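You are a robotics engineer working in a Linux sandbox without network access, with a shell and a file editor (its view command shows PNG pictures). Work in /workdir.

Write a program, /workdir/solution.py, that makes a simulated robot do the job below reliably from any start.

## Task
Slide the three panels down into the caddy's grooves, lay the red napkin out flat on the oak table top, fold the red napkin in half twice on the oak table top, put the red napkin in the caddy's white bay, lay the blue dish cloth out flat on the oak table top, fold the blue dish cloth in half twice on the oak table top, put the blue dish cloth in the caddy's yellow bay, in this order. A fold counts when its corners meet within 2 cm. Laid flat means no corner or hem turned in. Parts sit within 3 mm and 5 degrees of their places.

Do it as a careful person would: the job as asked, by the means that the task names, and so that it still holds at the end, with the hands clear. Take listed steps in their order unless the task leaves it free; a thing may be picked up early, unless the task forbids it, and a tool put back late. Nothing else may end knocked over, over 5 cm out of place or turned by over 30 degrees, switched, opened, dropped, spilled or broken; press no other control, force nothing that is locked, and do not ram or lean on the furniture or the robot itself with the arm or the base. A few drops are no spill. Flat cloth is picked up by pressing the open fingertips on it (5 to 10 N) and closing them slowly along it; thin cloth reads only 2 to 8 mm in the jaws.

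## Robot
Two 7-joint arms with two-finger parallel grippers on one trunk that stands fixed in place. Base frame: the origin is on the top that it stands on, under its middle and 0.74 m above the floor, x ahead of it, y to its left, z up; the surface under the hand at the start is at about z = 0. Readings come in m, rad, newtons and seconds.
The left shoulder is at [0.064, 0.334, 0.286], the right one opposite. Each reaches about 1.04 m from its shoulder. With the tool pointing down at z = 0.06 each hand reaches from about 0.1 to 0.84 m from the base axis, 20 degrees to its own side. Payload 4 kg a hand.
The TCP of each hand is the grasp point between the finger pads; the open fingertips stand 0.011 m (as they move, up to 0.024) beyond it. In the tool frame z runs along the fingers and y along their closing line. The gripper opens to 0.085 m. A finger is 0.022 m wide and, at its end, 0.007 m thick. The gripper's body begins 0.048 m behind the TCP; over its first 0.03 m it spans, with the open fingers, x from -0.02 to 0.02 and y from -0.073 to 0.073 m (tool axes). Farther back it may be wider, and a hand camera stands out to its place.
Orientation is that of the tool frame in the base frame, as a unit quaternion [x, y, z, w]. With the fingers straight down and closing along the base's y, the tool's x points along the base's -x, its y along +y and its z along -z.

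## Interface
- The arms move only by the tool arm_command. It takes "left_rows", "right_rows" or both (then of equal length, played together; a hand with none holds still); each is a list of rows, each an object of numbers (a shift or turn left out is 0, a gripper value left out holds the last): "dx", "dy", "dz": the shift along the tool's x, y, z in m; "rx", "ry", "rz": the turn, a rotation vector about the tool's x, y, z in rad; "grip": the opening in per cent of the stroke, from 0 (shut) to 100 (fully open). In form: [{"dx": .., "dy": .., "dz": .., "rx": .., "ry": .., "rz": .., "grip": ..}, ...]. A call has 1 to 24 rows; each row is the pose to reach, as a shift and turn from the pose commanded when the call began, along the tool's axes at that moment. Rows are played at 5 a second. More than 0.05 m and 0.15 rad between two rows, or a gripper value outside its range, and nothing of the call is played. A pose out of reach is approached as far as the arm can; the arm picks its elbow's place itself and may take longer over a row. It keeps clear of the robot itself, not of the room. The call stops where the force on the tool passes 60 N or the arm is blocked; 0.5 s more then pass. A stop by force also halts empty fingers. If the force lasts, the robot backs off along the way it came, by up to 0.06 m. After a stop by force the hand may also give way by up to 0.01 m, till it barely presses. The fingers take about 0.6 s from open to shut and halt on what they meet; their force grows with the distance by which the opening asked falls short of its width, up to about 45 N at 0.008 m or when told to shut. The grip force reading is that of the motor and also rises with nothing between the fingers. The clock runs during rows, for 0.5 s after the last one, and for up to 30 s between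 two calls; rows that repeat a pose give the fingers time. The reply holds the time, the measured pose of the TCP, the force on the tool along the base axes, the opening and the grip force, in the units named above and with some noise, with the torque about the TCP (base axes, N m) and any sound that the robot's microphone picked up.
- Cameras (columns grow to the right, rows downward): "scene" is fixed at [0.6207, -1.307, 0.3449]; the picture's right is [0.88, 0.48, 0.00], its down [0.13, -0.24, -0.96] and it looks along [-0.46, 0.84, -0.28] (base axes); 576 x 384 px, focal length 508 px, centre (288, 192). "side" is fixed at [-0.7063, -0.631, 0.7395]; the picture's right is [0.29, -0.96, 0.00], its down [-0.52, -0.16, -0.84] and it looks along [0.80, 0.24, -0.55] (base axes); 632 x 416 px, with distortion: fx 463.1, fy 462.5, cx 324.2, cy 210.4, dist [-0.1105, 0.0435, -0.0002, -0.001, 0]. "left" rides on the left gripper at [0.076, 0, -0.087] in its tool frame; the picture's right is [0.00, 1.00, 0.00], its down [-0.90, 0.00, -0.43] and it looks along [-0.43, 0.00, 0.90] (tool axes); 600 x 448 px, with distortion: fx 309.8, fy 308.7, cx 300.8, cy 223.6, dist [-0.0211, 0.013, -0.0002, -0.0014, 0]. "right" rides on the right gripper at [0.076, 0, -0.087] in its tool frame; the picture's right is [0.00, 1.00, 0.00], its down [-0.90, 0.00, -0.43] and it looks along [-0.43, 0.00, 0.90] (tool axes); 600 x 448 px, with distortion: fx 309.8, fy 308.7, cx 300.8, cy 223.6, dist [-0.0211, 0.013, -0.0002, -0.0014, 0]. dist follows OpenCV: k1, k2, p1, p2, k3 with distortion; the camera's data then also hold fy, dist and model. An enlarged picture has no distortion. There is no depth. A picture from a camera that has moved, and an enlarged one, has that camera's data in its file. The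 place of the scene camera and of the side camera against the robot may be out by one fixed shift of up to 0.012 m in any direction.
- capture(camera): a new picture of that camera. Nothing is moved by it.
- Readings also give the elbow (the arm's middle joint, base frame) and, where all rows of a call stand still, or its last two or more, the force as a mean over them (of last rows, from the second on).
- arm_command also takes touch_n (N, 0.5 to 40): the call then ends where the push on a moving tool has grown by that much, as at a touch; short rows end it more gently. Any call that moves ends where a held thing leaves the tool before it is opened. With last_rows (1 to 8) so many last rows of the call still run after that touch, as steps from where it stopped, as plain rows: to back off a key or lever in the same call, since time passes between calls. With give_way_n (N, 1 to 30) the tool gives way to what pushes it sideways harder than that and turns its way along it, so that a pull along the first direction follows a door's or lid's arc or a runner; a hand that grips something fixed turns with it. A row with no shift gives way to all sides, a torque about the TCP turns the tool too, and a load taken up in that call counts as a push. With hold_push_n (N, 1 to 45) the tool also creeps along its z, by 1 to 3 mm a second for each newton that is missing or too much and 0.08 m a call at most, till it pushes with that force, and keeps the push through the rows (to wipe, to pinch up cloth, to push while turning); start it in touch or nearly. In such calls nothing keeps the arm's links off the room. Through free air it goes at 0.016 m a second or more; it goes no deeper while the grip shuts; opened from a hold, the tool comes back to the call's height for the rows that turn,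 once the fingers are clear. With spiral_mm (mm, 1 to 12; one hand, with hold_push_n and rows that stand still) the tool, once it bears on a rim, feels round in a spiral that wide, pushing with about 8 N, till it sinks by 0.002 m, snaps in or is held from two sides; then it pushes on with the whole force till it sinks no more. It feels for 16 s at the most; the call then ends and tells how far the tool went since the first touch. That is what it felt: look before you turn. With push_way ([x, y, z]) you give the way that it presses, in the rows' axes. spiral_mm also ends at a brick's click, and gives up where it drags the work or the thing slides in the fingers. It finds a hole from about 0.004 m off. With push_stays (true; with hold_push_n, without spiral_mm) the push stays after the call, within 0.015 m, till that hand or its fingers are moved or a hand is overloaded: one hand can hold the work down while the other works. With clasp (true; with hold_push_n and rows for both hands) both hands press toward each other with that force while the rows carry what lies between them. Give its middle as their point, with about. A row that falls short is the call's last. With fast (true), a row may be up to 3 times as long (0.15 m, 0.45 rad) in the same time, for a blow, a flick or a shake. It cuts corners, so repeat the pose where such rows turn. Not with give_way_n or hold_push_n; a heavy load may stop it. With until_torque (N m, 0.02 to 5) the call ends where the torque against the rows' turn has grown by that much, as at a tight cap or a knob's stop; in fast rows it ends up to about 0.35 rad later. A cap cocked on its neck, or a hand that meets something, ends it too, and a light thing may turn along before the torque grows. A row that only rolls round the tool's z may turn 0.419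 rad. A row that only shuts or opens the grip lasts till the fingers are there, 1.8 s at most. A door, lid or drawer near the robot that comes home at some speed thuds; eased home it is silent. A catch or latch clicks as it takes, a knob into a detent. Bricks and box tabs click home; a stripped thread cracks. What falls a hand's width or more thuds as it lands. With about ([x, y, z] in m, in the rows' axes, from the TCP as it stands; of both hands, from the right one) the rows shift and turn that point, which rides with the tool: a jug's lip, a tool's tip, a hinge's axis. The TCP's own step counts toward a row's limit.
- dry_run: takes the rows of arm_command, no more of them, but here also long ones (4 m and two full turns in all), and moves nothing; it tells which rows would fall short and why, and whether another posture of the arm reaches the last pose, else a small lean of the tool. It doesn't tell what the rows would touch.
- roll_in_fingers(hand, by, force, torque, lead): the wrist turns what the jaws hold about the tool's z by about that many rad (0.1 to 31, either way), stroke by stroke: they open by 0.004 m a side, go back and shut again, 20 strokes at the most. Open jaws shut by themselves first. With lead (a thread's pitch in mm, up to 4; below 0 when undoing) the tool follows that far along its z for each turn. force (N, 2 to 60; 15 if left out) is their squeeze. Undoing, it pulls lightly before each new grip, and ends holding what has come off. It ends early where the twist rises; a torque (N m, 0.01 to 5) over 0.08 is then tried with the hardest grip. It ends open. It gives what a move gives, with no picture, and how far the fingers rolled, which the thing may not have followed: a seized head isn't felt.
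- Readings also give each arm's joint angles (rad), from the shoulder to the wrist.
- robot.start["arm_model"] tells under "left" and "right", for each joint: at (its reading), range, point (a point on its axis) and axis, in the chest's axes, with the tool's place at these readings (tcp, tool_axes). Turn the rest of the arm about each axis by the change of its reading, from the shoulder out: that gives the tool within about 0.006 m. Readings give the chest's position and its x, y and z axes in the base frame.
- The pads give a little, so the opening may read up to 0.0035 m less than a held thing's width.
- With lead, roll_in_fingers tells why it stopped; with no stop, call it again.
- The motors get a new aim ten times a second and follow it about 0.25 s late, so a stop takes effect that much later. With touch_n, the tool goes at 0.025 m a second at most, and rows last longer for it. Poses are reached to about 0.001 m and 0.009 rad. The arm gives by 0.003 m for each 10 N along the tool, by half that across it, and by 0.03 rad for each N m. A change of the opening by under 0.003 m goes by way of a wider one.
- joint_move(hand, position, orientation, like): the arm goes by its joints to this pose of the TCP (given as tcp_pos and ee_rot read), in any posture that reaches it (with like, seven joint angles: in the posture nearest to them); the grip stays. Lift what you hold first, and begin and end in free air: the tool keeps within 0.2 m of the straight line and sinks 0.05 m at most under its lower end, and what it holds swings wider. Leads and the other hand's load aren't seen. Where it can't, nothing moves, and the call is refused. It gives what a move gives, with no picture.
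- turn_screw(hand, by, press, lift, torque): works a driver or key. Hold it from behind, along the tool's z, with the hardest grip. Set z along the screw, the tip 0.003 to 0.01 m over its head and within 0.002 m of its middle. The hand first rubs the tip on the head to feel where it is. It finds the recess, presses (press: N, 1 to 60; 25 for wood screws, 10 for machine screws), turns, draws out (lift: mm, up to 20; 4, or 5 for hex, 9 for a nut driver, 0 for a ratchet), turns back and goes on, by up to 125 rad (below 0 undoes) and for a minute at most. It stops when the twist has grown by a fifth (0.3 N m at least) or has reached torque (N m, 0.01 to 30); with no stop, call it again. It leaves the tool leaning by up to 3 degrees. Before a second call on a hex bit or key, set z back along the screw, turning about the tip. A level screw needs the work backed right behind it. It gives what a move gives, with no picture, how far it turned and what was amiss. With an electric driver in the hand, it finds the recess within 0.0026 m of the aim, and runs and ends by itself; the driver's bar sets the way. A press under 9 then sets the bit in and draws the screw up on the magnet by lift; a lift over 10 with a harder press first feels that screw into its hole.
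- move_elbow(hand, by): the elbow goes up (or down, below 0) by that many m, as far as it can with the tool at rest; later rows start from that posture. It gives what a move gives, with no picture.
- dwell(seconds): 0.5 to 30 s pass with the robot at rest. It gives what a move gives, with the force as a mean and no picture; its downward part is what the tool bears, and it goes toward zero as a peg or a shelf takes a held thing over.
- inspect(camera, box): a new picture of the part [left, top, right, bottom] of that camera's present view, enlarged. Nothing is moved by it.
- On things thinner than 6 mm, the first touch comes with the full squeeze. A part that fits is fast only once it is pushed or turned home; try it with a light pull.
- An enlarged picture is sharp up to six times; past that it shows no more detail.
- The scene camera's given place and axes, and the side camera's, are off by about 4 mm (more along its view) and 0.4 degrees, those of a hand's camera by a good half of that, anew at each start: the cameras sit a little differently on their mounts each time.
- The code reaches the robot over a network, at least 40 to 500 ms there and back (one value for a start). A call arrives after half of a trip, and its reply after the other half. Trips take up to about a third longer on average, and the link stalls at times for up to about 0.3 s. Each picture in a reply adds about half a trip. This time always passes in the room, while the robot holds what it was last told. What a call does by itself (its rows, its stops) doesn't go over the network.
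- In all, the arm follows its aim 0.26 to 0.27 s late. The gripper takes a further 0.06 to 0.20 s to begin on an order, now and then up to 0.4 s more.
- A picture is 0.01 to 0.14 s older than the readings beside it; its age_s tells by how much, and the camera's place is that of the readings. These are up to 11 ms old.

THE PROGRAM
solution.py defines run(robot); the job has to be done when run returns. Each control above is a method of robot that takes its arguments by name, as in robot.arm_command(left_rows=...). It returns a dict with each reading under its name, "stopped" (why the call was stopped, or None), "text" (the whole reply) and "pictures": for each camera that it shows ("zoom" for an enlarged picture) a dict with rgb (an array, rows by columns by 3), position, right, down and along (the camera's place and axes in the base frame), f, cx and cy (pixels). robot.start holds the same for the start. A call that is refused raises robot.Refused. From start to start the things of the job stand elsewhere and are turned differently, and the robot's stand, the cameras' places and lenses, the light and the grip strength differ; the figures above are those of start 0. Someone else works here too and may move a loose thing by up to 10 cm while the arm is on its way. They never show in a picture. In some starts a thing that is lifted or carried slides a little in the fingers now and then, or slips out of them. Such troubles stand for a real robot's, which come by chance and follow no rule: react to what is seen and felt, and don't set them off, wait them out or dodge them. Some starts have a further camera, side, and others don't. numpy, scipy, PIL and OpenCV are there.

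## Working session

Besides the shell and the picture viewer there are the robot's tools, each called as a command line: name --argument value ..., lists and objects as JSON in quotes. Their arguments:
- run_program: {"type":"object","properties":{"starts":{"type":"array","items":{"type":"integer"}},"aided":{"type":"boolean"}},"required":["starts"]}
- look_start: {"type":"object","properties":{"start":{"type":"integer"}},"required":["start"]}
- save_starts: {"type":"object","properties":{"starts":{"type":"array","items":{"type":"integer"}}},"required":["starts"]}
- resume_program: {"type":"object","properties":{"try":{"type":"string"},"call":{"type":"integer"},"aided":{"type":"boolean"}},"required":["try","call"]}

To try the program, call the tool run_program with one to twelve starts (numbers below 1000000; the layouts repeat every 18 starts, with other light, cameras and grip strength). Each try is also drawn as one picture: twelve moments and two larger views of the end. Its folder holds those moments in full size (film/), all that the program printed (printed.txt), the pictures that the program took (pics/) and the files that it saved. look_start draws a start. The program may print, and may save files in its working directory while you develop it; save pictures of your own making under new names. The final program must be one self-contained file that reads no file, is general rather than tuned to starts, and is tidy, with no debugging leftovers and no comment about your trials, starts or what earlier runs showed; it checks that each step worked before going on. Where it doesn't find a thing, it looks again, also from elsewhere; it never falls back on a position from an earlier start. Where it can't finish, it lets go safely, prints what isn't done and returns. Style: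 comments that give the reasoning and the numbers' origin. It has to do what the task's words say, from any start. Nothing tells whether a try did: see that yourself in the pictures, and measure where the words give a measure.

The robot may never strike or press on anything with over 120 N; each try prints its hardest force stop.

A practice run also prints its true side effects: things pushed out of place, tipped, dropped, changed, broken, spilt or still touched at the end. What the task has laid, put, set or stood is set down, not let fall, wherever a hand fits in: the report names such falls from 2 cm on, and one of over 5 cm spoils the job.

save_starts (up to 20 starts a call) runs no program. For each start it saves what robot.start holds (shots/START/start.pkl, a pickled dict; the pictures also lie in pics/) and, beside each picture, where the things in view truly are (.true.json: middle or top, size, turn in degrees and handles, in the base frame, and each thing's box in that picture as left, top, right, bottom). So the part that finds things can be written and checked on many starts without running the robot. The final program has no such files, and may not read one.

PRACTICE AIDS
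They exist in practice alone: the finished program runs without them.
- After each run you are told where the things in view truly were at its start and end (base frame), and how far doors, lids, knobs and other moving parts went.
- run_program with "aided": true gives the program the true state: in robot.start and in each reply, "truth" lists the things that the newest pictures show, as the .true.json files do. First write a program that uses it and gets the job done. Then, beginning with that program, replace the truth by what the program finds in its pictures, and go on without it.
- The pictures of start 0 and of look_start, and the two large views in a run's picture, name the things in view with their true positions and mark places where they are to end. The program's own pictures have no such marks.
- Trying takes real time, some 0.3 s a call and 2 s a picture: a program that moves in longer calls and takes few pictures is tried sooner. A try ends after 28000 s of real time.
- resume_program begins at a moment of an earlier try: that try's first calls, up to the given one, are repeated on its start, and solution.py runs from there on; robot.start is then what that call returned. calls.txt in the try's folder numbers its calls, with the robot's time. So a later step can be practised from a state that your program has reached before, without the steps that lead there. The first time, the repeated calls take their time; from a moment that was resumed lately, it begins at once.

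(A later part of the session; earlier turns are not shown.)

```bash
cd /workdir; ls dev runs | head -120
```

```text
dev:
base0.py
cloth0.py
exp1.py
exp2.py
exp3.py
exp4.py
exp5.py
grid.py
sheet.py
t1.py
t2.py
v

runs:
002_start0
003_start0
003_start1
003_start2
003_start3
004_start0
004_start1
004_start12
004_start3
004_start7
004_start9
005_start12
006_start0
006_start1
006_start10
006_start11
006_start12
006_start13
006_start2
006_start3
006_start4
006_start5
006_start6
006_start7
007_start0
007_start1
007_start10
007_start15
007_start2
007_start3
007_start4
007_start5
007_start6
007_start7
007_start8
007_start9
```

View /workdir/dev/v/a.jpg

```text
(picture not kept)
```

```bash
cd /workdir; cat dev/base0.py; cat dev/exp5.py
```

```text
import time, json, pickle
import numpy as np, cv2
from scipy.spatial.transform import Rotation as Rot

DOWN = np.diag([-1.0, 1.0, -1.0])
def rz(a): return Rot.from_rotvec([0, 0, a]).as_matrix()
def down(yaw=0.0, tilt=0.0, roll=0.0):
    return rz(yaw) @ DOWN @ Rot.from_rotvec([0, tilt, 0]).as_matrix() @ Rot.from_rotvec([roll, 0, 0]).as_matrix()
def unit(v):
    v = np.asarray(v, float); return v / (np.linalg.norm(v) + 1e-12)
def P(xy, z): return np.array([xy[0], xy[1], z], float)
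def f3(v): return np.round(np.asarray(v, float), 3).tolist()

def yaw_of(R):
    y = R[:, 1]
    return np.arctan2(-y[0], y[1])

LOG = open('log.txt', 'w')
def say(*a): print(*a, file=LOG, flush=True)
def run(robot):
    import traceback
    try: main(robot)
    except Exception: say(traceback.format_exc()); print('EXC', traceback.format_exc().splitlines()[-1])

class Bot:
    def __init__(s, robot):
        s.robot = robot; s.last = robot.start; s.n = 0; s.t0 = time.time(); s.k = 0
        s.yaw = {h: (yaw_of(s.rot(h)) + 0.6) % (2 * np.pi) - 0.6 for h in ('left', 'right')}
    def call(s, name, **kw):
        r = getattr(s.robot, name)(**kw)
        s.n += 1
        extra = [l for l in r['text'].splitlines() if not l.startswith(('clock', 'left_', 'right_', 'chest', 'left joints', 'right joints', 'taken')) and 'as much as was asked' not in l and 'of its own' not in l]
        if extra: say('#%d' % s.n, extra)
        if 'left_tcp_pos' in r:
            s.last = r
            for h, y0 in (('left', 0.33), ('right', -0.33)):
                w = s.pos(h) - 0.31 * s.rot(h)[:, 2]; j7 = r[h + '_joint angles'][6]
                ref = np.arctan2(w[1] - y0, w[0] - 0.06) + np.pi + (-j7 if h == 'left' else j7)
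                s.yaw[h] = ref + (yaw_of(s.rot(h)) - ref + np.pi) % (2 * np.pi) - np.pi
        if r.get('stopped') and 'as much as was asked' not in r['stopped']: say('#%d STOP %s' % (s.n, r['stopped']))
        return r
    def log(s, txt=''):
        r = s.last
        say('#%d t=%.0f real=%.0f %s | ' % (s.n, r['clock'], time.time() - s.t0, txt) + ' | '.join('%s %s w%.4f F%s' % (h[0], f3(s.pos(h)), r[h + '_gripper_width'], r.get(h + '_mean force', r[h + '_ft_force'])) for h in ('left', 'right')))
    def pos(s, h): return np.array(s.last[h + '_tcp_pos'], float)
    def rot(s, h): return Rot.from_quat(s.last[h + '_ee_rot']).as_matrix()
    def rows(s, h, poses):
        p0, R0 = s.pos(h), s.rot(h)
        out = []
        for p, R, g in poses:
            d = R0.T @ (np.asarray(p) - p0); r = Rot.from_matrix(R0.T @ R).as_rotvec()
            row = dict(zip(('dx', 'dy', 'dz', 'rx', 'ry', 'rz'), map(float, np.r_[d, r])))
            if g is not None: row['grip'] = float(g)
            out.append(row)
        return out
    def play(s, paths, **kw):
        n = len(next(iter(paths.values())))
        for i in range(0, n, 18 if n > 24 else 24):
            m = 18 if n > 24 else 24
            r = s.call('arm_command', **{h + '_rows': s.rows(h, q[i:i + m]) for h, q in paths.items()}, **kw)
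            if r['stopped']: break
        return r
    def angles(s, h):
        R = s.rot(h); yaw = s.yaw[h]
        M = (rz(yaw) @ DOWN).T @ R
        t, r, _ = Rot.from_matrix(M).as_euler('YXZ')
        return np.array([yaw, t, r])
    def move(s, step=0.04, **goals):
        """goals: hand=(p, (yaw,tilt,roll), grip) or a list of them"""
        kw = {k: goals.pop(k) for k in list(goals) if k not in ('left', 'right')}
        goals = {h: (g if isinstance(g, list) else [g]) for h, g in goals.items()}
        m = max(map(len, goals.values()))
        goals = {h: g + [g[-1]] * (m - len(g)) for h, g in goals.items()}
        cur = {h: (s.pos(h), s.angles(h)) for h in goals}
        paths = {h: [] for h in goals}
        for k in range(len(next(iter(goals.values())))):
            n = 1; nxt = {}
            for h in goals:
                p, a, g = goals[h][k]; p0, a0 = cur[h]
                p = p0 if p is None else np.asarray(p, float)
                a = a0 if a is None else np.r_[np.atleast_1d(a), 0, 0][:3]
                n = max(n, int(np.ceil(np.linalg.norm(p - p0) / step)), int(np.ceil(np.linalg.norm(a - a0) / 0.135)))
                nxt[h] = (p, a)
            for h in goals:
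                (p0, a0), (p, a) = cur[h], nxt[h]
                paths[h] += [(p0 + (p - p0) * i / n, down(*(a0 + (a - a0) * i / n)), goals[h][k][2]) for i in range(1, n + 1)]
            cur = nxt
        return s.play(paths, **kw)
    def snap(s, cam, name, box=None):
        r = s.call('inspect', camera=cam, box=box) if box else s.call('capture', camera=cam)
        pic = r['pictures']['zoom' if box else cam]
        s.truth = r.get('truth')
        s.k += 1
        cv2.imwrite('x%02d_%s.jpg' % (s.k, name), pic['rgb'][:, :, ::-1], [cv2.IMWRITE_JPEG_QUALITY, 95])
        return pic
    def thing(s, name):
        return [t for t in s.truth if t['name'] == name][0]

def project(pic, X):
    X = np.asarray(X, float) - pic['position']
    z = X @ pic['along']; x = X @ pic['right'] / z; y = X @ pic['down'] / z
    if 'dist' in pic:
        k1, k2, p1, p2, k3 = pic['dist']; r2 = x * x + y * y; g = 1 + r2 * (k1 + r2 * (k2 + r2 * k3))
        x, y = x * g + 2 * p1 * x * y + p2 * (r2 + 2 * x * x), y * g + p1 * (r2 + 2 * y * y) + 2 * p2 * x * y
    return np.stack([pic['cx'] + pic['f'] * x, pic['cy'] + pic.get('fy', pic['f']) * y], -1)

def ortho(pic, c, half, res=0.001, z=0.0):
    n = int(2 * half / res); g = (np.arange(n) - (n - 1) / 2) * res
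    X = np.stack(np.broadcast_arrays(c[0] - g[:, None], c[1] - g[None, :], z), -1)
    uv = (project(pic, X) - 0.5).astype(np.float32)
    return cv2.remap(pic['rgb'], uv[..., 0], uv[..., 1], cv2.INTER_LINEAR)

CAM = np.array([0.076, 0, -0.087])
YAW = {'left': 1.25 * np.pi, 'right': 0.75 * np.pi}
PARK = {'left': [0.38, 0.36, 0.3], 'right': [0.38, -0.36, 0.3]}
def near_yaw(a, ref):
    return ref + (a - ref + np.pi / 2) % np.pi - np.pi / 2
def zoom_on(b, h, X, half, name, flip=True):
    R = b.rot(h); c = b.pos(h) + R @ CAM
    pic = dict(position=c, right=R @ [0, 1, 0], down=R @ [-0.903, 0, -0.43], along=R @ [-0.43, 0, 0.903], f=309.8, cx=300.8, cy=223.6)
    u, v = project(pic, X); r = 309.8 * half / np.linalg.norm(X - c)
    box = [int(np.clip(t, 0, m)) for t, m in ((u - r, 599), (v - 0.75 * r, 447), (u + r, 599), (v + 0.75 * r, 447))]
    p = b.call('inspect', camera=h, box=box)['pictures']['zoom']
    b.k += 1
    cv2.imwrite('x%02d_%s.jpg' % (b.k, name), p['rgb'][::-1, ::-1, ::-1] if flip else p['rgb'][:, :, ::-1])
    return p
def press_drag(b, cl, way, dist=0.08):
    c, u, lx, ly = rect(cl); v = perp(u)
    pts = {h: c + way * u * (lx / 2 - 0.035) + s * v * (ly / 2 - 0.035) for h, s in SIDES}
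    Y = {'left': 1.5 * np.pi, 'right': 0.5 * np.pi}
    come_in(b, {h: (pts[h],) for h in pts}, Y)
    b.move(**{h: [(P(pts[h], 0.1), Y[h], 10), (P(pts[h], 0.035), Y[h], 10)] for h in pts})
    b.move(**{h: (P(pts[h], 0.015), Y[h], 10) for h in pts}, step=0.004, touch_n=2)
    b.move(**{h: (P(pts[h] + way * u * dist, b.pos(h)[2]), Y[h], None) for h in pts}, step=0.01, hold_push_n=4)
    b.log('dragged')
    b.move(**{h: (P(b.pos(h), 0.15), None, None) for h in pts})

def corner_trials(b, target, colour, k):
    V = [(0.046, 0.05, 'plain'), (0.058, 0.045, 'press'), (0.075, 0.045, 'sweep'), (0.046, 0.05, 'high'), (0.046, 0.05, 'lean'), (0.046, 0.05, 'back')]
    for j in range(4):
        inner, w, how = V[(k + j * 5) % 6] if j < 3 else V[(k + 3) % 6]
        cl = look(b, target, colour, 'c%d' % j)
        tips = [t for t in cl.tips() if t['q'] > 0.55 and t['turn'] < 1.9]
        if not tips: return
        t = max(tips, key=lambda t: t['q']); h = 'left' if t['p'][1] > target[1] else 'right'; o = OTHER[h]; s = 1 if h == 'left' else -1
        p, d, w = grip_spot(cl, t, inner, w); draw(cl, [(p, d, w)], how)
        y = min(yaw_options(h, p, d), key=lambda y: abs(y - (1.5 * np.pi if h == 'left' else 0.5 * np.pi)))
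        view = unit([0.5 * np.sign(0.4 - p[0]), -s]); eye = p + 0.3 * view
        oy = ang(-view) % (2 * np.pi)
        b.move(right=([0.4, -0.3, 0.3], YAW['right'], 100))
        b.move(**{o: [(P(eye, 0.25), (oy, -0.8), 100), (P(eye, 0.13), (oy, -0.8), 100)], h: (P(p, 0.25), y, 60)})
        pinch(b, {h: (p, y, w)}); nm = 'z%d%s' % (j, how)
        b.move(**{h: (P(p + 0.06 * d, 0.13), y, 0)})
        zoom_on(b, o, P(p + 0.06 * d, 0.105), 0.06, nm + '_up')
        sg = np.sign(down(y)[:2, 1] @ d)
        if how == 'plain': b.move(**{h: [(P(p + 0.02 * d, 0.035), y, 0), (P(p, 0.03), y, 0)]}, step=0.02)
        if how == 'high': b.move(**{h: [(P(p + 0.01 * d, 0.05), y, 0)]}, step=0.02)
        if how == 'lean': b.move(**{h: [(P(p + 0.005 * d, 0.04), (y, 0, sg * 0.55), 0)]}, step=0.02)
        if how in ('press', 'sweep', 'back'):
            f = 0.03 if how == 'sweep' else 0.015
            b.move(**{h: [(P(p - 0.003 * d, 0.03 + f), y, 0), (P(p + f * d, 0.028), y, 0)]}, step=0.01)
        zoom_on(b, o, P(p, 0.02), 0.06, nm + '_down')
        if how in ('press', 'sweep'):
            q = b.pos(h)
            b.move(**{h: [(P(q[:2] - 0.03 * d * i / 6, q[2] - 0.003), y, 10 * i) for i in range(0, 7)]}, hold_push_n=4)
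        elif how == 'back':
            b.move(**{h: [(P(b.pos(h)[:2] - 0.004 * i * d, 0.028), y, 10 * i) for i in range(1, 7)]})
        elif how == 'lean':
            q = b.pos(h); b.move(**{h: [(q + [0, 0, 0.002 * i], None, 10 * i) for i in range(1, 7)]})
        else:
            b.move(**{h: [(None, None, x) for x in (20, 40, 60)]})
        b.move(**{h: (P(b.pos(h), 0.15), y, None)})
        zoom_on(b, o, P(p, 0.02), 0.06, nm + '_after')
        b.move(**{o: (PARK[o], YAW[o], 100)})

def fold_mid(b, cl, target, way, tilt):
    c, u, lx, ly = rect(cl); v = perp(u)
    S = {h: (c + s * v * (ly / 2 - 0.025), u, 0.05) for h, s in SIDES}
    draw(cl, list(S.values()), 'fold1')
    th = ang(u); Y = {'left': (1.5 * np.pi + th, 1.5 * np.pi), 'right': (0.5 * np.pi + th, 0.5 * np.pi)}
    come_in(b, S, {h: Y[h][0] for h in Y})
    if min(pinch(b, {h: (S[h][0], Y[h][0], 0.05) for h in S}).values()) < 0.0005: say('MISS')
    e = np.linalg.norm(S['left'][0] - S['right'][0]) / 2
    b.move(**{h: (P(b.pos(h), 0.19), None, 0) for h in S}, step=0.03)
    x0, x1 = target[0] - way * 0.12, target[0] + way * 0.06
    b.move(**{h: ([x0, target[1] + s * e, 0.19], Y[h][1], 0) for h, s in SIDES}, step=0.03)
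    b.snap('scene', 'zhang')
    A = {h: (Y[h][1], 0, s * way * tilt) for h, s in SIDES}
    for h in A:
        if down(*A[h])[0, 2] * way > 0: A[h] = (A[h][0], 0, -A[h][2])
    b.move(**{h: [([x0 + way * 0.01, target[1] + s * e, 0.16], None, 0), ([x1 - way * 0.03, target[1] + s * e, 0.04], A[h], 0), ([x1, target[1] + s * e, 0.034], A[h], 0)] for h, s in SIDES}, step=0.02)
    b.move(**{h: [(None, None, 15), (None, None, 25), (b.pos(h) + [way * 0.035, 0, 0.03], None, 25), (b.pos(h) + [way * 0.035, 0, 0.12], Y[h][1], 25)] for h in S}, step=0.02)

def fold_one(b, cl, target, w, F, tilt):
    c, u, lx, ly = rect(cl); v = perp(u)
    if lx > ly: u, v = v, u
    v = v * np.sign(v[1])
    draw(cl, [(c, v, w)], 'fold2 %.3f %.3f' % (lx, ly))
    y = min(yaw_options('right', c, v), key=lambda y: abs(y - np.pi))
    pinch(b, {'right': (c, y, w)}, F)
    b.move(right=(P(c, 0.19), y, 0), step=0.03)
    b.snap('scene', 'zhang')
    A = (y, 0, tilt)
    if down(*A)[:2, 2] @ v < 0: A = (y, 0, -tilt)
    b.move(right=[(P(c + 0.1 * v, 0.19), y, 0), (P(c + 0.09 * v, 0.16), y, 0), (P(c - 0.05 * v, 0.04), A, 0), (P(c - 0.08 * v, 0.036), A, 0)], step=0.02)
    q = b.pos('right')
    b.move(right=[(None, None, 20), (None, None, 30), (q + P(-0.04 * v, 0.03), None, 30), (q + P(-0.04 * v, 0.12), y, 30)], step=0.02)

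def main(robot):
    b = Bot(robot); k = start_id(robot); b.way = 1
    colour = 'red' if k % 2 == 0 else 'blue'
    target = W + ([0, -0.07] if colour == 'blue' else 0); L = 0.277
    say(k, colour)
    for i in range(3):
        cl = look(b, [0.37, 0.25], colour, 'first', 'left') if colour == 'red' else look(b, [0.35, -0.8], colour, 'first')
        if lift_one(b, cl, target): break
    for i in range(6):
        cl = look(b, target, colour, 'it%d' % i)
        if cl.area > 0.071 or i == 5: break
        if not lift_two(b, cl, target, L): lift_one(b, look(b, target, colour, 'again'), target)
    if cl.area < 0.06: return
    if k % 4 < 2 and k < 10:
        corner_trials(b, target, colour, k)
    else:
        press_drag(b, cl, -b.way, 0.06)
        cl = look(b, target, colour, 'fdrag')
        fold_mid(b, cl, target, -1, 0.5)
        cl = look(b, target, colour, 'fold1')
        fold_one(b, cl, target, 0.06 if k % 3 else 0.08, 9, 0.5)
    cl = look(b, target, colour, 'fend'); b.log('end')
```

```bash
cd /workdir; cat dev/cloth0.py; cat dev/grid.py dev/sheet.py
```

```text
W = np.array([0.39, 0.0])
BASE = {'left': np.array([0.06, 0.33]), 'right': np.array([0.06, -0.33])}
OTHER = {'left': 'right', 'right': 'left'}
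def perp(v): return np.array([-v[1], v[0]])
def ang(v): return np.arctan2(v[1], v[0])
def disc(r): return cv2.getStructuringElement(cv2.MORPH_ELLIPSE, (2 * r + 1, 2 * r + 1))

class Map:
    def __init__(s, pic, c, half, res=0.001, z=0.002):
        s.c, s.res, s.n = np.array(c[:2], float), res, int(2 * half / res)
        i, j = np.mgrid[:s.n, :s.n]
        X = s.world(np.stack([j, i], -1))
        uv = (project(pic, np.dstack([X, np.full(X.shape[:2], z)])) - 0.5).astype(np.float32)
        h, w = pic['rgb'].shape[:2]
        s.valid = (uv[..., 0] > 1) & (uv[..., 0] < w - 2) & (uv[..., 1] > 1) & (uv[..., 1] < h - 2)
        s.rgb = cv2.remap(pic['rgb'], uv[..., 0], uv[..., 1], cv2.INTER_LINEAR)
    def world(s, uv): return s.c - (np.asarray(uv, float)[..., ::-1] - (s.n - 1) / 2) * s.res
    def px(s, X): return ((s.c - np.asarray(X)[..., :2]) / s.res + (s.n - 1) / 2)[..., ::-1]
    def at(s, im, X):
        uv = np.clip(np.round(s.px(X)).astype(int), 0, s.n - 1)
        return im[uv[..., 1], uv[..., 0]]

def chroma(rgb, valid):
    g = cv2.GaussianBlur(rgb.astype(np.float32), (0, 0), 0.8) + 4
    a, b = np.log(g[..., 0] / g[..., 1]), np.log(g[..., 1] / g[..., 2])
    wood = valid & (b > 0.36) & (b < 1.0) & (a > 0.12) & (a < 0.75)
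    if wood.sum() < 200: return a - 0.43, b - 0.6, g.mean(2) / 110
    return a - np.median(a[wood]), b - np.median(b[wood]), g.mean(2) / np.median(g.mean(2)[wood])

class Cloth:
    def __init__(s, m, colour):
        s.map = m
        da, db, lum = chroma(m.rgb, m.valid)
        core = ((da - db > 0.45) & (da > 0.15)) if colour == 'red' else ((db < -0.65) & (da < -0.4))
        core = cv2.morphologyEx((core & m.valid).astype(np.uint8), cv2.MORPH_OPEN, disc(1))
        near = cv2.dilate(cv2.morphologyEx(core, cv2.MORPH_OPEN, disc(2)), disc(int(0.018 / m.res))) > 0
        pale = near & m.valid & (db < -0.22) & (lum > 0.45)
        both = cv2.morphologyEx((core | pale).astype(np.uint8), cv2.MORPH_CLOSE, disc(1))
        both = cv2.morphologyEx(both, cv2.MORPH_OPEN, np.ones((2, 2), np.uint8), anchor=(0, 0)) | core
        cs = cv2.findContours(both, cv2.RETR_EXTERNAL, cv2.CHAIN_APPROX_NONE)[0]
        s.area = 0
        if not cs: return
        c = max(cs, key=cv2.contourArea)
        s.mask = cv2.drawContours(np.zeros_like(both), [c], -1, 1, -1)
        s.white = pale & (core == 0) & (s.mask > 0)
        s.area = s.mask.sum() * m.res ** 2
        s.depth = cv2.distanceTransform(s.mask, cv2.DIST_L2, 5) * m.res
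        s.cut = bool((cv2.dilate(s.mask, disc(2)) > 0)[~m.valid].any() or s.mask[0].any() or s.mask[-1].any() or s.mask[:, 0].any() or s.mask[:, -1].any())
        q = m.world(c[:, 0]); q = np.vstack([q, q[:1]])
        d = np.r_[0, np.cumsum(np.linalg.norm(np.diff(q, axis=0), axis=1))]
        t = np.arange(0, d[-1], 0.001)
        s.line = np.c_[np.interp(t, d, q[:, 0]), np.interp(t, d, q[:, 1])]
        if np.sum(s.line[:, 0] * np.roll(s.line[:, 1], -1) - s.line[:, 1] * np.roll(s.line[:, 0], -1)) < 0: s.line = s.line[::-1]
        s.points = m.world(np.argwhere(s.mask[::4, ::4])[:, ::-1] * 4)
        s.centre = s.points.mean(0)
    def turn(s, k):
        a, b = s.line - np.roll(s.line, k, 0), np.roll(s.line, -k, 0) - s.line
        return np.arctan2(a[:, 0] * b[:, 1] - a[:, 1] * b[:, 0], (a * b).sum(1))
    def tips(s):
        t8, t22, t45 = s.turn(8), s.turn(22), s.turn(45)
        sc = t22 + 0.5 * t8; n = len(sc); out = []
        for i in np.argsort(-sc):
            if t22[i] < 0.45: continue
            if any(min((i - o['i']) % n, (o['i'] - i) % n) < 25 for o in out): continue
            p = s.line[i]
            inward = unit(unit(s.line[(i + 30) % n] - p) + unit(s.line[i - 30] - p))
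            q = np.exp(-((t22[i] - np.pi / 2) / 0.55) ** 2) if t22[i] < np.pi / 2 else 1.0
            q *= np.clip(t8[i] / 1.25, 0, 1) ** 1.5
            q *= 0.5 + 0.5 * np.exp(-((t45[i] - np.pi / 2) / 0.4) ** 2)
            out.append(dict(i=i, p=p, inward=inward, q=q, turn=t22[i]))
        return out

def best_pairs(cl, L):
    tips = cl.tips(); out = []
    for i, A in enumerate(tips):
        for B in tips[:i]:
            v = A['p'] - B['p']; d = np.linalg.norm(v)
            if d < 0.15: continue
            side = (cl.points - A['p']) @ perp(v / d)
            beyond = min((side > 0.01).mean(), (side < -0.01).mean())
            out.append((min(d, L) / L + 0.5 * (A['q'] + B['q']) - 2.5 * beyond - 8 * max(0, d / L - 1.04), A, B))
    return sorted(out, key=lambda o: -o[0])

def look(b, c, colour, name, h='right', away=True):
    tilt = 0.2; yaw = np.pi if abs(c[1]) < 0.5 else np.pi / 2
    z = 0.60 if abs(c[1]) < 0.5 else 0.5
    R = down(yaw, tilt); p = P(c, z) - R @ CAM
    g = {h: [(P(b.pos(h), max(0.15, b.pos(h)[2])), None, None), (p, (yaw, tilt), 100), (p, (yaw, tilt), 100)]}
    o = OTHER[h]
    if np.linalg.norm(b.pos(o)[:2] - b.pos(h)[:2]) < 0.4: b.move(**{o: (PARK[o], None, None)})
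    g[o] = [(P(b.pos(o), max(0.15, b.pos(o)[2])), None, None), (PARK[o], YAW[o], 100)]
    b.move(**g)
    pic = b.call('inspect', camera=h, box=[122, 0, 478, 266])['pictures']['zoom']
    b.k += 1
    pickle.dump(pic, open('p%02d_%s.pkl' % (b.k, name), 'wb'))
    cl = Cloth(Map(pic, c, 0.27), colour)
    cl.name = 'x%02d_%s.jpg' % (b.k, name)
    draw(cl)
    return cl

def draw(cl, marks=(), txt=''):
    im = cl.map.rgb.copy()
    if cl.area:
        for t in cl.tips():
            uv = tuple(cl.map.px(t['p']).astype(int)); cv2.putText(im, '%.1f' % t['q'], uv, 0, 0.45, (0, 255, 0), 1)
        for p, d, w in marks:
            for sgn in (1, -1):
                f = p + sgn * d * w / 2
                cv2.line(im, tuple(cl.map.px(f - 0.011 * perp(d)).astype(int)), tuple(cl.map.px(f + 0.011 * perp(d)).astype(int)), (0, 255, 255), 2)
    cv2.putText(im, 'A=%.4f %s' % (cl.area, txt), (5, 530), 0, 0.7, (255, 255, 255), 2)
    cv2.imwrite(cl.name, im[:, :, ::-1])

def yaw_room(h, p):
    phi = ang(np.asarray(p)[:2] - BASE[h])
    return phi + 0.2, phi + 2 * np.pi - 0.2

def yaw_options(h, p, d):
    lo, hi = yaw_room(h, p)
    return [y for y in ang(d) + np.pi / 2 + np.pi * np.arange(-3, 4) if lo <= y <= hi]

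BALLS = np.array([[0, 0.03, -0.005, 0.02], [0, -0.03, -0.005, 0.02], [0, 0.047, -0.06, 0.027], [0, -0.047, -0.06, 0.027], [0, 0, -0.1, 0.045],
                  [0, 0, -0.15, 0.047], [0, 0, -0.2, 0.047], [0, 0, -0.25, 0.047], [0, 0, -0.31, 0.06], [0.078, 0, -0.095, 0.04], [0.055, 0.028, -0.165, 0.027], [0.055, -0.028, -0.165, 0.027]])
def balls(h, p, R):
    S = P(BASE[h], 0.286); w = p - 0.31 * R[:, 2]; d = np.linalg.norm(w - S); u = (w - S) / d
    a = np.clip((0.42 ** 2 - 0.314 ** 2 + d * d) / (2 * d), -0.42, 0.42); up = unit(np.array([0, 0, 1.0]) - u[2] * u)
    e = S + a * u + np.sqrt(0.42 ** 2 - a * a) * up
    t = np.linspace(0, 1, 7)[1:, None]
    return np.vstack([p + BALLS[:, :3] @ R.T, w + (e - w) * t, e + (S - e) * t]), np.r_[BALLS[:, 3], [0.048] * 12]
def gap(pl, Rl, pr, Rr):
    (A, ra), (B, rb) = balls('left', np.asarray(pl), Rl), balls('right', np.asarray(pr), Rr)
    return (np.linalg.norm(A[:, None] - B[None], axis=2) - ra[:, None] - rb[None]).min()

def cam_dir(y): return -np.array([np.cos(y), np.sin(y)])

def pinch(b, spots, F=7, hover=0.14):
    """spots: hand -> (xy, yaw, opening)"""
    g = {h: w / 0.085 * 100 for h, (p, y, w) in spots.items()}
    b.move(**{h: [(P(p, hover), y, g[h]), (P(p, 0.05), y, g[h]), (P(p, 0.035), y, g[h])] for h, (p, y, w) in spots.items()})
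    b.move(**{h: (P(p, 0.012), y, g[h]) for h, (p, y, w) in spots.items()}, step=0.004, touch_n=3)
    b.call('arm_command', **{h + '_rows': [{'grip': g[h]}] * 2 + [{'grip': float(x)} for x in np.linspace(g[h], 0, 6)[1:]] for h in spots}, hold_push_n=F)
    b.log('pinched')
    return {h: b.last[h + '_gripper_width'] for h in spots}

def pinch_sure(b, S, Y):
    wd = pinch(b, {h: (S[h][0], Y[h], S[h][2]) for h in S})
    for h in S:
        if wd[h] < 0.0005:
            p, d, w = S[h]
            b.move(**{h: [(P(p, 0.055), None, 0), (None, None, 70)]})
            wd.update(pinch(b, {h: (p + 0.012 * d, Y[h], 0.06)}, 9, 0.055))
    return wd

def grip_spot(cl, tip, inner=0.046, w=0.05):
    d = tip['inward']
    return tip['p'] + (inner - w / 2) * d, d, w

def let_go(b, hands):
    b.move(**{h: [(None, None, x) for x in (20, 40, 60)] + [(P(b.pos(h), 0.15), None, 60)] for h in hands})

def lift_one(b, cl, target):
    h = 'left' if cl.centre[1] > target[1] else 'right'
    tips = [t for t in cl.tips() if 0.25 < np.linalg.norm(t['p'] + 0.02 * t['inward'] - BASE[h]) < 0.68]
    t = max(tips, key=lambda t: t['q'] + 8 * cl.map.at(cl.depth, t['p'] + 0.06 * t['inward']))
    p, d, w = grip_spot(cl, t); draw(cl, [(p, d, w)])
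    y = min(yaw_options(h, p, d), key=lambda y: abs(y - np.pi))
    s = 1 if h == 'left' else -1
    b.move(**{OTHER[h]: ([0.36, -s * 0.5, 0.3], YAW[OTHER[h]], 100)})
    if pinch_sure(b, {h: (p, d, w)}, {h: y})[h] < 0.0005:
        b.move(**{h: [(P(p, 0.035), y, 50), (None, None, 50), (P(p, 0.15), y, 50)]}); return False
    if cl.centre[1] < -0.5:
        way = [(P(p, 0.1), y, 0), ([0.36, -0.72, 0.33], y, 0), ([0.33, -0.64, 0.5], y, 0), ([0.36, target[1] - 0.22, 0.5], y, 0)]
    else:
        way = [(P(p, 0.1), y, 0), ([target[0], target[1] + s * 0.22, 0.45], y, 0)]
    b.move(**{h: way})
    b.move(**{h: [([target[0], target[1] + s * 0.2, 0.40], y, 0), ([target[0], target[1] - s * 0.18, 0.032], y, 0)]}, step=0.035)
    let_go(b, [h])
    return True

SIDES = (('left', 1), ('right', -1))
def plan_two(SA, SB, target):
    best = None
    for sl, sr in ((SA, SB), (SB, SA)):
        S = {'left': sl, 'right': sr}
        line = sl[0] - sr[0]; th = (ang(line) - np.pi / 2 + np.pi) % (2 * np.pi) - np.pi; e = np.linalg.norm(line) / 2
        if abs(th) > 2.0 or not all(0.25 < np.linalg.norm(S[h][0] - BASE[h]) < 0.7 for h in S): continue
        opts = {}
        for h, s in SIDES:
            p, d, w = S[h]; opts[h] = []
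            lo = yaw_room(h, [0.26, s * 0.12 + target[1]]); hi = yaw_room(h, [0.57, s * 0.12 + target[1]])
            for y in yaw_options(h, p, d):
                y1 = np.clip(y - th, max(lo[0], hi[0]), min(lo[1], hi[1]))
                if p[0] + 0.12 * cam_dir(y)[0] < 0.7: opts[h].append((y, y1, abs(y1 - y + th)))
        for ol in opts['left']:
            for orr in opts['right']:
                g = min(gap(P(sl[0], 0.03), down(ol[0]), P(sr[0], 0.03), down(orr[0])), gap([0.4, 0.96 * e, 0.3], down(ol[1]), [0.4, -0.96 * e, 0.3], down(orr[1])))
                cost = 0.5 * abs(th) + 2 * (ol[2] + orr[2]) + 20 * max(0, 0.05 - g)
                if g > 0.012 and (best is None or cost < best[0]): best = (cost, S, {'left': ol[:2], 'right': orr[:2]}, th)
    return best

def come_in(b, S, Y, z=0.25):
    mid = (S['left'][0] + S['right'][0]) / 2
    u = unit(unit(S['left'][0] - S['right'][0]) + [0, 0.7])
    pre = {h: S[h][0] + s * 0.08 * u for h, s in SIDES}
    pre = {h: np.array([np.clip(p[0], 0.22, 0.56), p[1]]) for h, p in pre.items()}
    b.move(right=(P(pre['right'], z), Y['right'], 50), left=(P(b.pos('left'), z), Y['left'], 50))
    b.move(left=(P(pre['left'], z), Y['left'], 50))

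def carry_two(b, Y, th, c1, z):
    mid = (b.pos('left') + b.pos('right'))[:2] / 2; half = (b.pos('left') - b.pos('right'))[:2] / 2 * 0.96
    path = {h: [] for h in Y}
    N = int(max(9, abs(th) / 0.1 + 4))
    for i in range(1, N + 1):
        f = i / N; fr = np.clip((i - 3) / (N - 3), 0, 1)
        for h, s in SIDES:
            c = mid + (np.array(c1) - mid) * f
            path[h].append((P(c + s * rz(-th * fr)[:2, :2] @ half, 0.025 + (z - 0.025) * min(1, i / 8)), Y[h][0] + (Y[h][1] - Y[h][0]) * fr, 0))
    return b.move(**path, step=0.048)

def lift_two(b, cl, target, L):
    for sc, A, B in best_pairs(cl, L):
        plan = plan_two(grip_spot(cl, A), grip_spot(cl, B), target)
        if plan: break
    else: return False
    v = unit(A['p'] - B['p']); n = perp(v) * np.sign((cl.centre - A['p']) @ perp(v))
    cost, S, Y, th = plan
    draw(cl, list(S.values()))
    say('plan', round(sc, 2), round(cost, 2), 'th', round(th, 2), {h: f3(Y[h]) for h in Y})
    come_in(b, S, {h: Y[h][0] for h in Y})
    wd = pinch_sure(b, S, {h: Y[h][0] for h in Y})
    if min(wd.values()) < 0.0005:
        b.move(**{h: [(P(b.pos(h), 0.032), None, 50), (None, None, 50), (P(b.pos(h), 0.15), None, 50)] for h in S}); return False
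    way = 1 if (rz(-th)[:2, :2] @ n)[0] < 0 else -1          # lay down toward the held edge's outward side
    x0, x1 = target[0] - way * 0.18, target[0] + way * 0.13
    carry_two(b, Y, th, [x0, target[1]], 0.345)
    b.move(**{h: ([x0, target[1] + s * 0.19, 0.345], None, 0) for h, s in SIDES}, step=0.004, touch_n=2)
    b.log('taut')
    e = (b.pos('left')[1] - b.pos('right')[1]) / 2 - 0.003
    b.move(**{h: [([x0, target[1] + s * e, 0.31], None, 0), ([x1 - way * 0.02, target[1] + s * e, 0.035], None, 0), ([x1, target[1] + s * e, 0.03], None, 0)] for h, s in SIDES}, step=0.03)
    let_go(b, S)
    b.way = way
    return True

def rect(cl):
    (cx, cy), (w, h), a = cv2.minAreaRect((cl.line * 1000).astype(np.float32))
    u = np.array([np.cos(np.radians(a)), np.sin(np.radians(a))])
    if abs(u[0]) < abs(u[1]): u, w, h = perp(u), h, w
    u = u * np.sign(u[0])
    return np.array([cx, cy]) / 1000, u, w / 1000, h / 1000

def start_id(robot):
    T = [(0.3864, -0.5839), (0.3881, -0.4924), (0.4156, -0.6272), (0.4261, -0.46), (0.4894, -0.5042), (0.4327, -0.4873), (0.4948, -0.5669), (0.4672, -0.5176), (0.4114, -0.6301), (0.4568, -0.5859), (0.4342, -0.589), (0.4111, -0.4734), (0.4644, -0.5921), (0.4607, -0.6277), (0.4963, -0.5318), (0.4828, -0.577), (0.3738, -0.4907), (0.4478, -0.5532)]
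    return int(np.argmin(np.linalg.norm(np.array(T) - robot.start['right_tcp_pos'][:2], axis=1)))
"""grid.py out size run glob starts... : one row per start"""
import sys,glob,cv2,numpy as np,os
out,sz,run,pat=sys.argv[1],int(sys.argv[2]),sys.argv[3],sys.argv[4]
rows=[]
for s in sys.argv[5:]:
    fs=sorted(f for p in pat.split(',') for f in glob.glob(f'/workdir/runs/{run}_start{s}/{p}'))
    r=[]
    for f in fs:
        im=cv2.imread(f); im=cv2.resize(im,(int(sz*im.shape[1]/im.shape[0]),sz),interpolation=cv2.INTER_AREA)
        cv2.putText(im,s+':'+os.path.basename(f)[1:-4],(2,12),0,0.42,(0,255,255),1); r.append(im)
    if r: rows.append(np.hstack(r))
w=max(r.shape[1] for r in rows)
cv2.imwrite(out,np.vstack([np.pad(r,((0,0),(0,w-r.shape[1]),(0,0))) for r in rows]),[cv2.IMWRITE_JPEG_QUALITY,90])
#!/usr/bin/env python3
"""sheet.py out cols width files... : contact sheet"""
import sys, cv2, numpy as np, os
def sheet(out, cols, w, files):
    ims=[]
    for f in files:
        im=cv2.imread(f) if isinstance(f,str) else f
        h=int(w*0.75)
        s=min(w/im.shape[1],h/im.shape[0])
        im=cv2.resize(im,None,fx=s,fy=s,interpolation=cv2.INTER_AREA if s<1 else cv2.INTER_CUBIC)
        c=np.zeros((h,w,3),np.uint8); c[:min(h,im.shape[0]),:min(w,im.shape[1])]=im[:h,:w]
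        if isinstance(f,str): cv2.putText(c,os.path.basename(f)[:-4],(3,14),0,0.45,(0,255,255),1)
        ims.append(c)
    while len(ims)%cols: ims.append(np.zeros_like(ims[0]))
    cv2.imwrite(out,np.vstack([np.hstack(ims[i:i+cols]) for i in range(0,len(ims),cols)]),[cv2.IMWRITE_JPEG_QUALITY,90])
if __name__=='__main__':
    sheet(sys.argv[1],int(sys.argv[2]),int(sys.argv[3]),sys.argv[4:])
```

```bash
cd /workdir; for s in 0 1 4 5 8 9; do echo $s $(ls runs/007_start$s | grep '^x' | tr '\n' ' '); done; python3 dev/grid.py dev/v/a.jpg 200 007 'x*_z*_up.jpg,x*_z*_down.jpg,x*_z*_after.jpg' 1 4 5 9
```

```text
0 x01_first.jpg x02_it0.jpg x03_it1.jpg x04_it2.jpg x05_it3.jpg x06_it4.jpg x07_c0.jpg x08_fend.jpg
1 x01_first.jpg x02_it0.jpg x03_it1.jpg x04_it2.jpg x05_c0.jpg x06_z0press_up.jpg x07_z0press_down.jpg x08_z0press_after.jpg x09_c1.jpg x10_z1plain_up.jpg x11_z1plain_down.jpg x12_z1plain_after.jpg x13_c2.jpg x14_z2back_up.jpg x15_z2back_down.jpg x16_z2back_after.jpg x17_c3.jpg x18_z3lean_up.jpg x19_z3lean_down.jpg x20_z3lean_after.jpg x21_fend.jpg
4 x01_first.jpg x02_it0.jpg x03_it1.jpg x04_it2.jpg x05_it3.jpg x06_it4.jpg x07_it5.jpg x08_c0.jpg x09_z0lean_up.jpg x10_z0lean_down.jpg x11_z0lean_after.jpg x12_c1.jpg x13_fend.jpg
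5 x01_first.jpg x02_it0.jpg x03_it1.jpg x04_it2.jpg x05_c0.jpg x06_z0back_up.jpg x07_z0back_down.jpg x08_z0back_after.jpg x09_c1.jpg x10_z1lean_up.jpg x11_z1lean_down.jpg x12_z1lean_after.jpg x13_c2.jpg x14_z2high_up.jpg x15_z2high_down.jpg x16_z2high_after.jpg x17_c3.jpg x18_z3sweep_up.jpg x19_z3sweep_down.jpg x20_z3sweep_after.jpg x21_fend.jpg
8 x01_first.jpg x02_it0.jpg x03_it1.jpg x04_it2.jpg x05_it3.jpg x06_it4.jpg x07_it5.jpg
9 x01_first.jpg x02_it0.jpg x03_it1.jpg x04_it2.jpg x05_it3.jpg x06_c0.jpg x07_z0high_up.jpg x08_z0high_down.jpg x09_z0high_after.jpg x10_c1.jpg x11_fend.jpg
```

```bash
cd /workdir; python3 dev/sheet.py dev/v/a.jpg 6 330 $(for s in 1 4 5 9; do ls runs/007_start$s/x*_z*.jpg; done)
```

```text
(no output)
```

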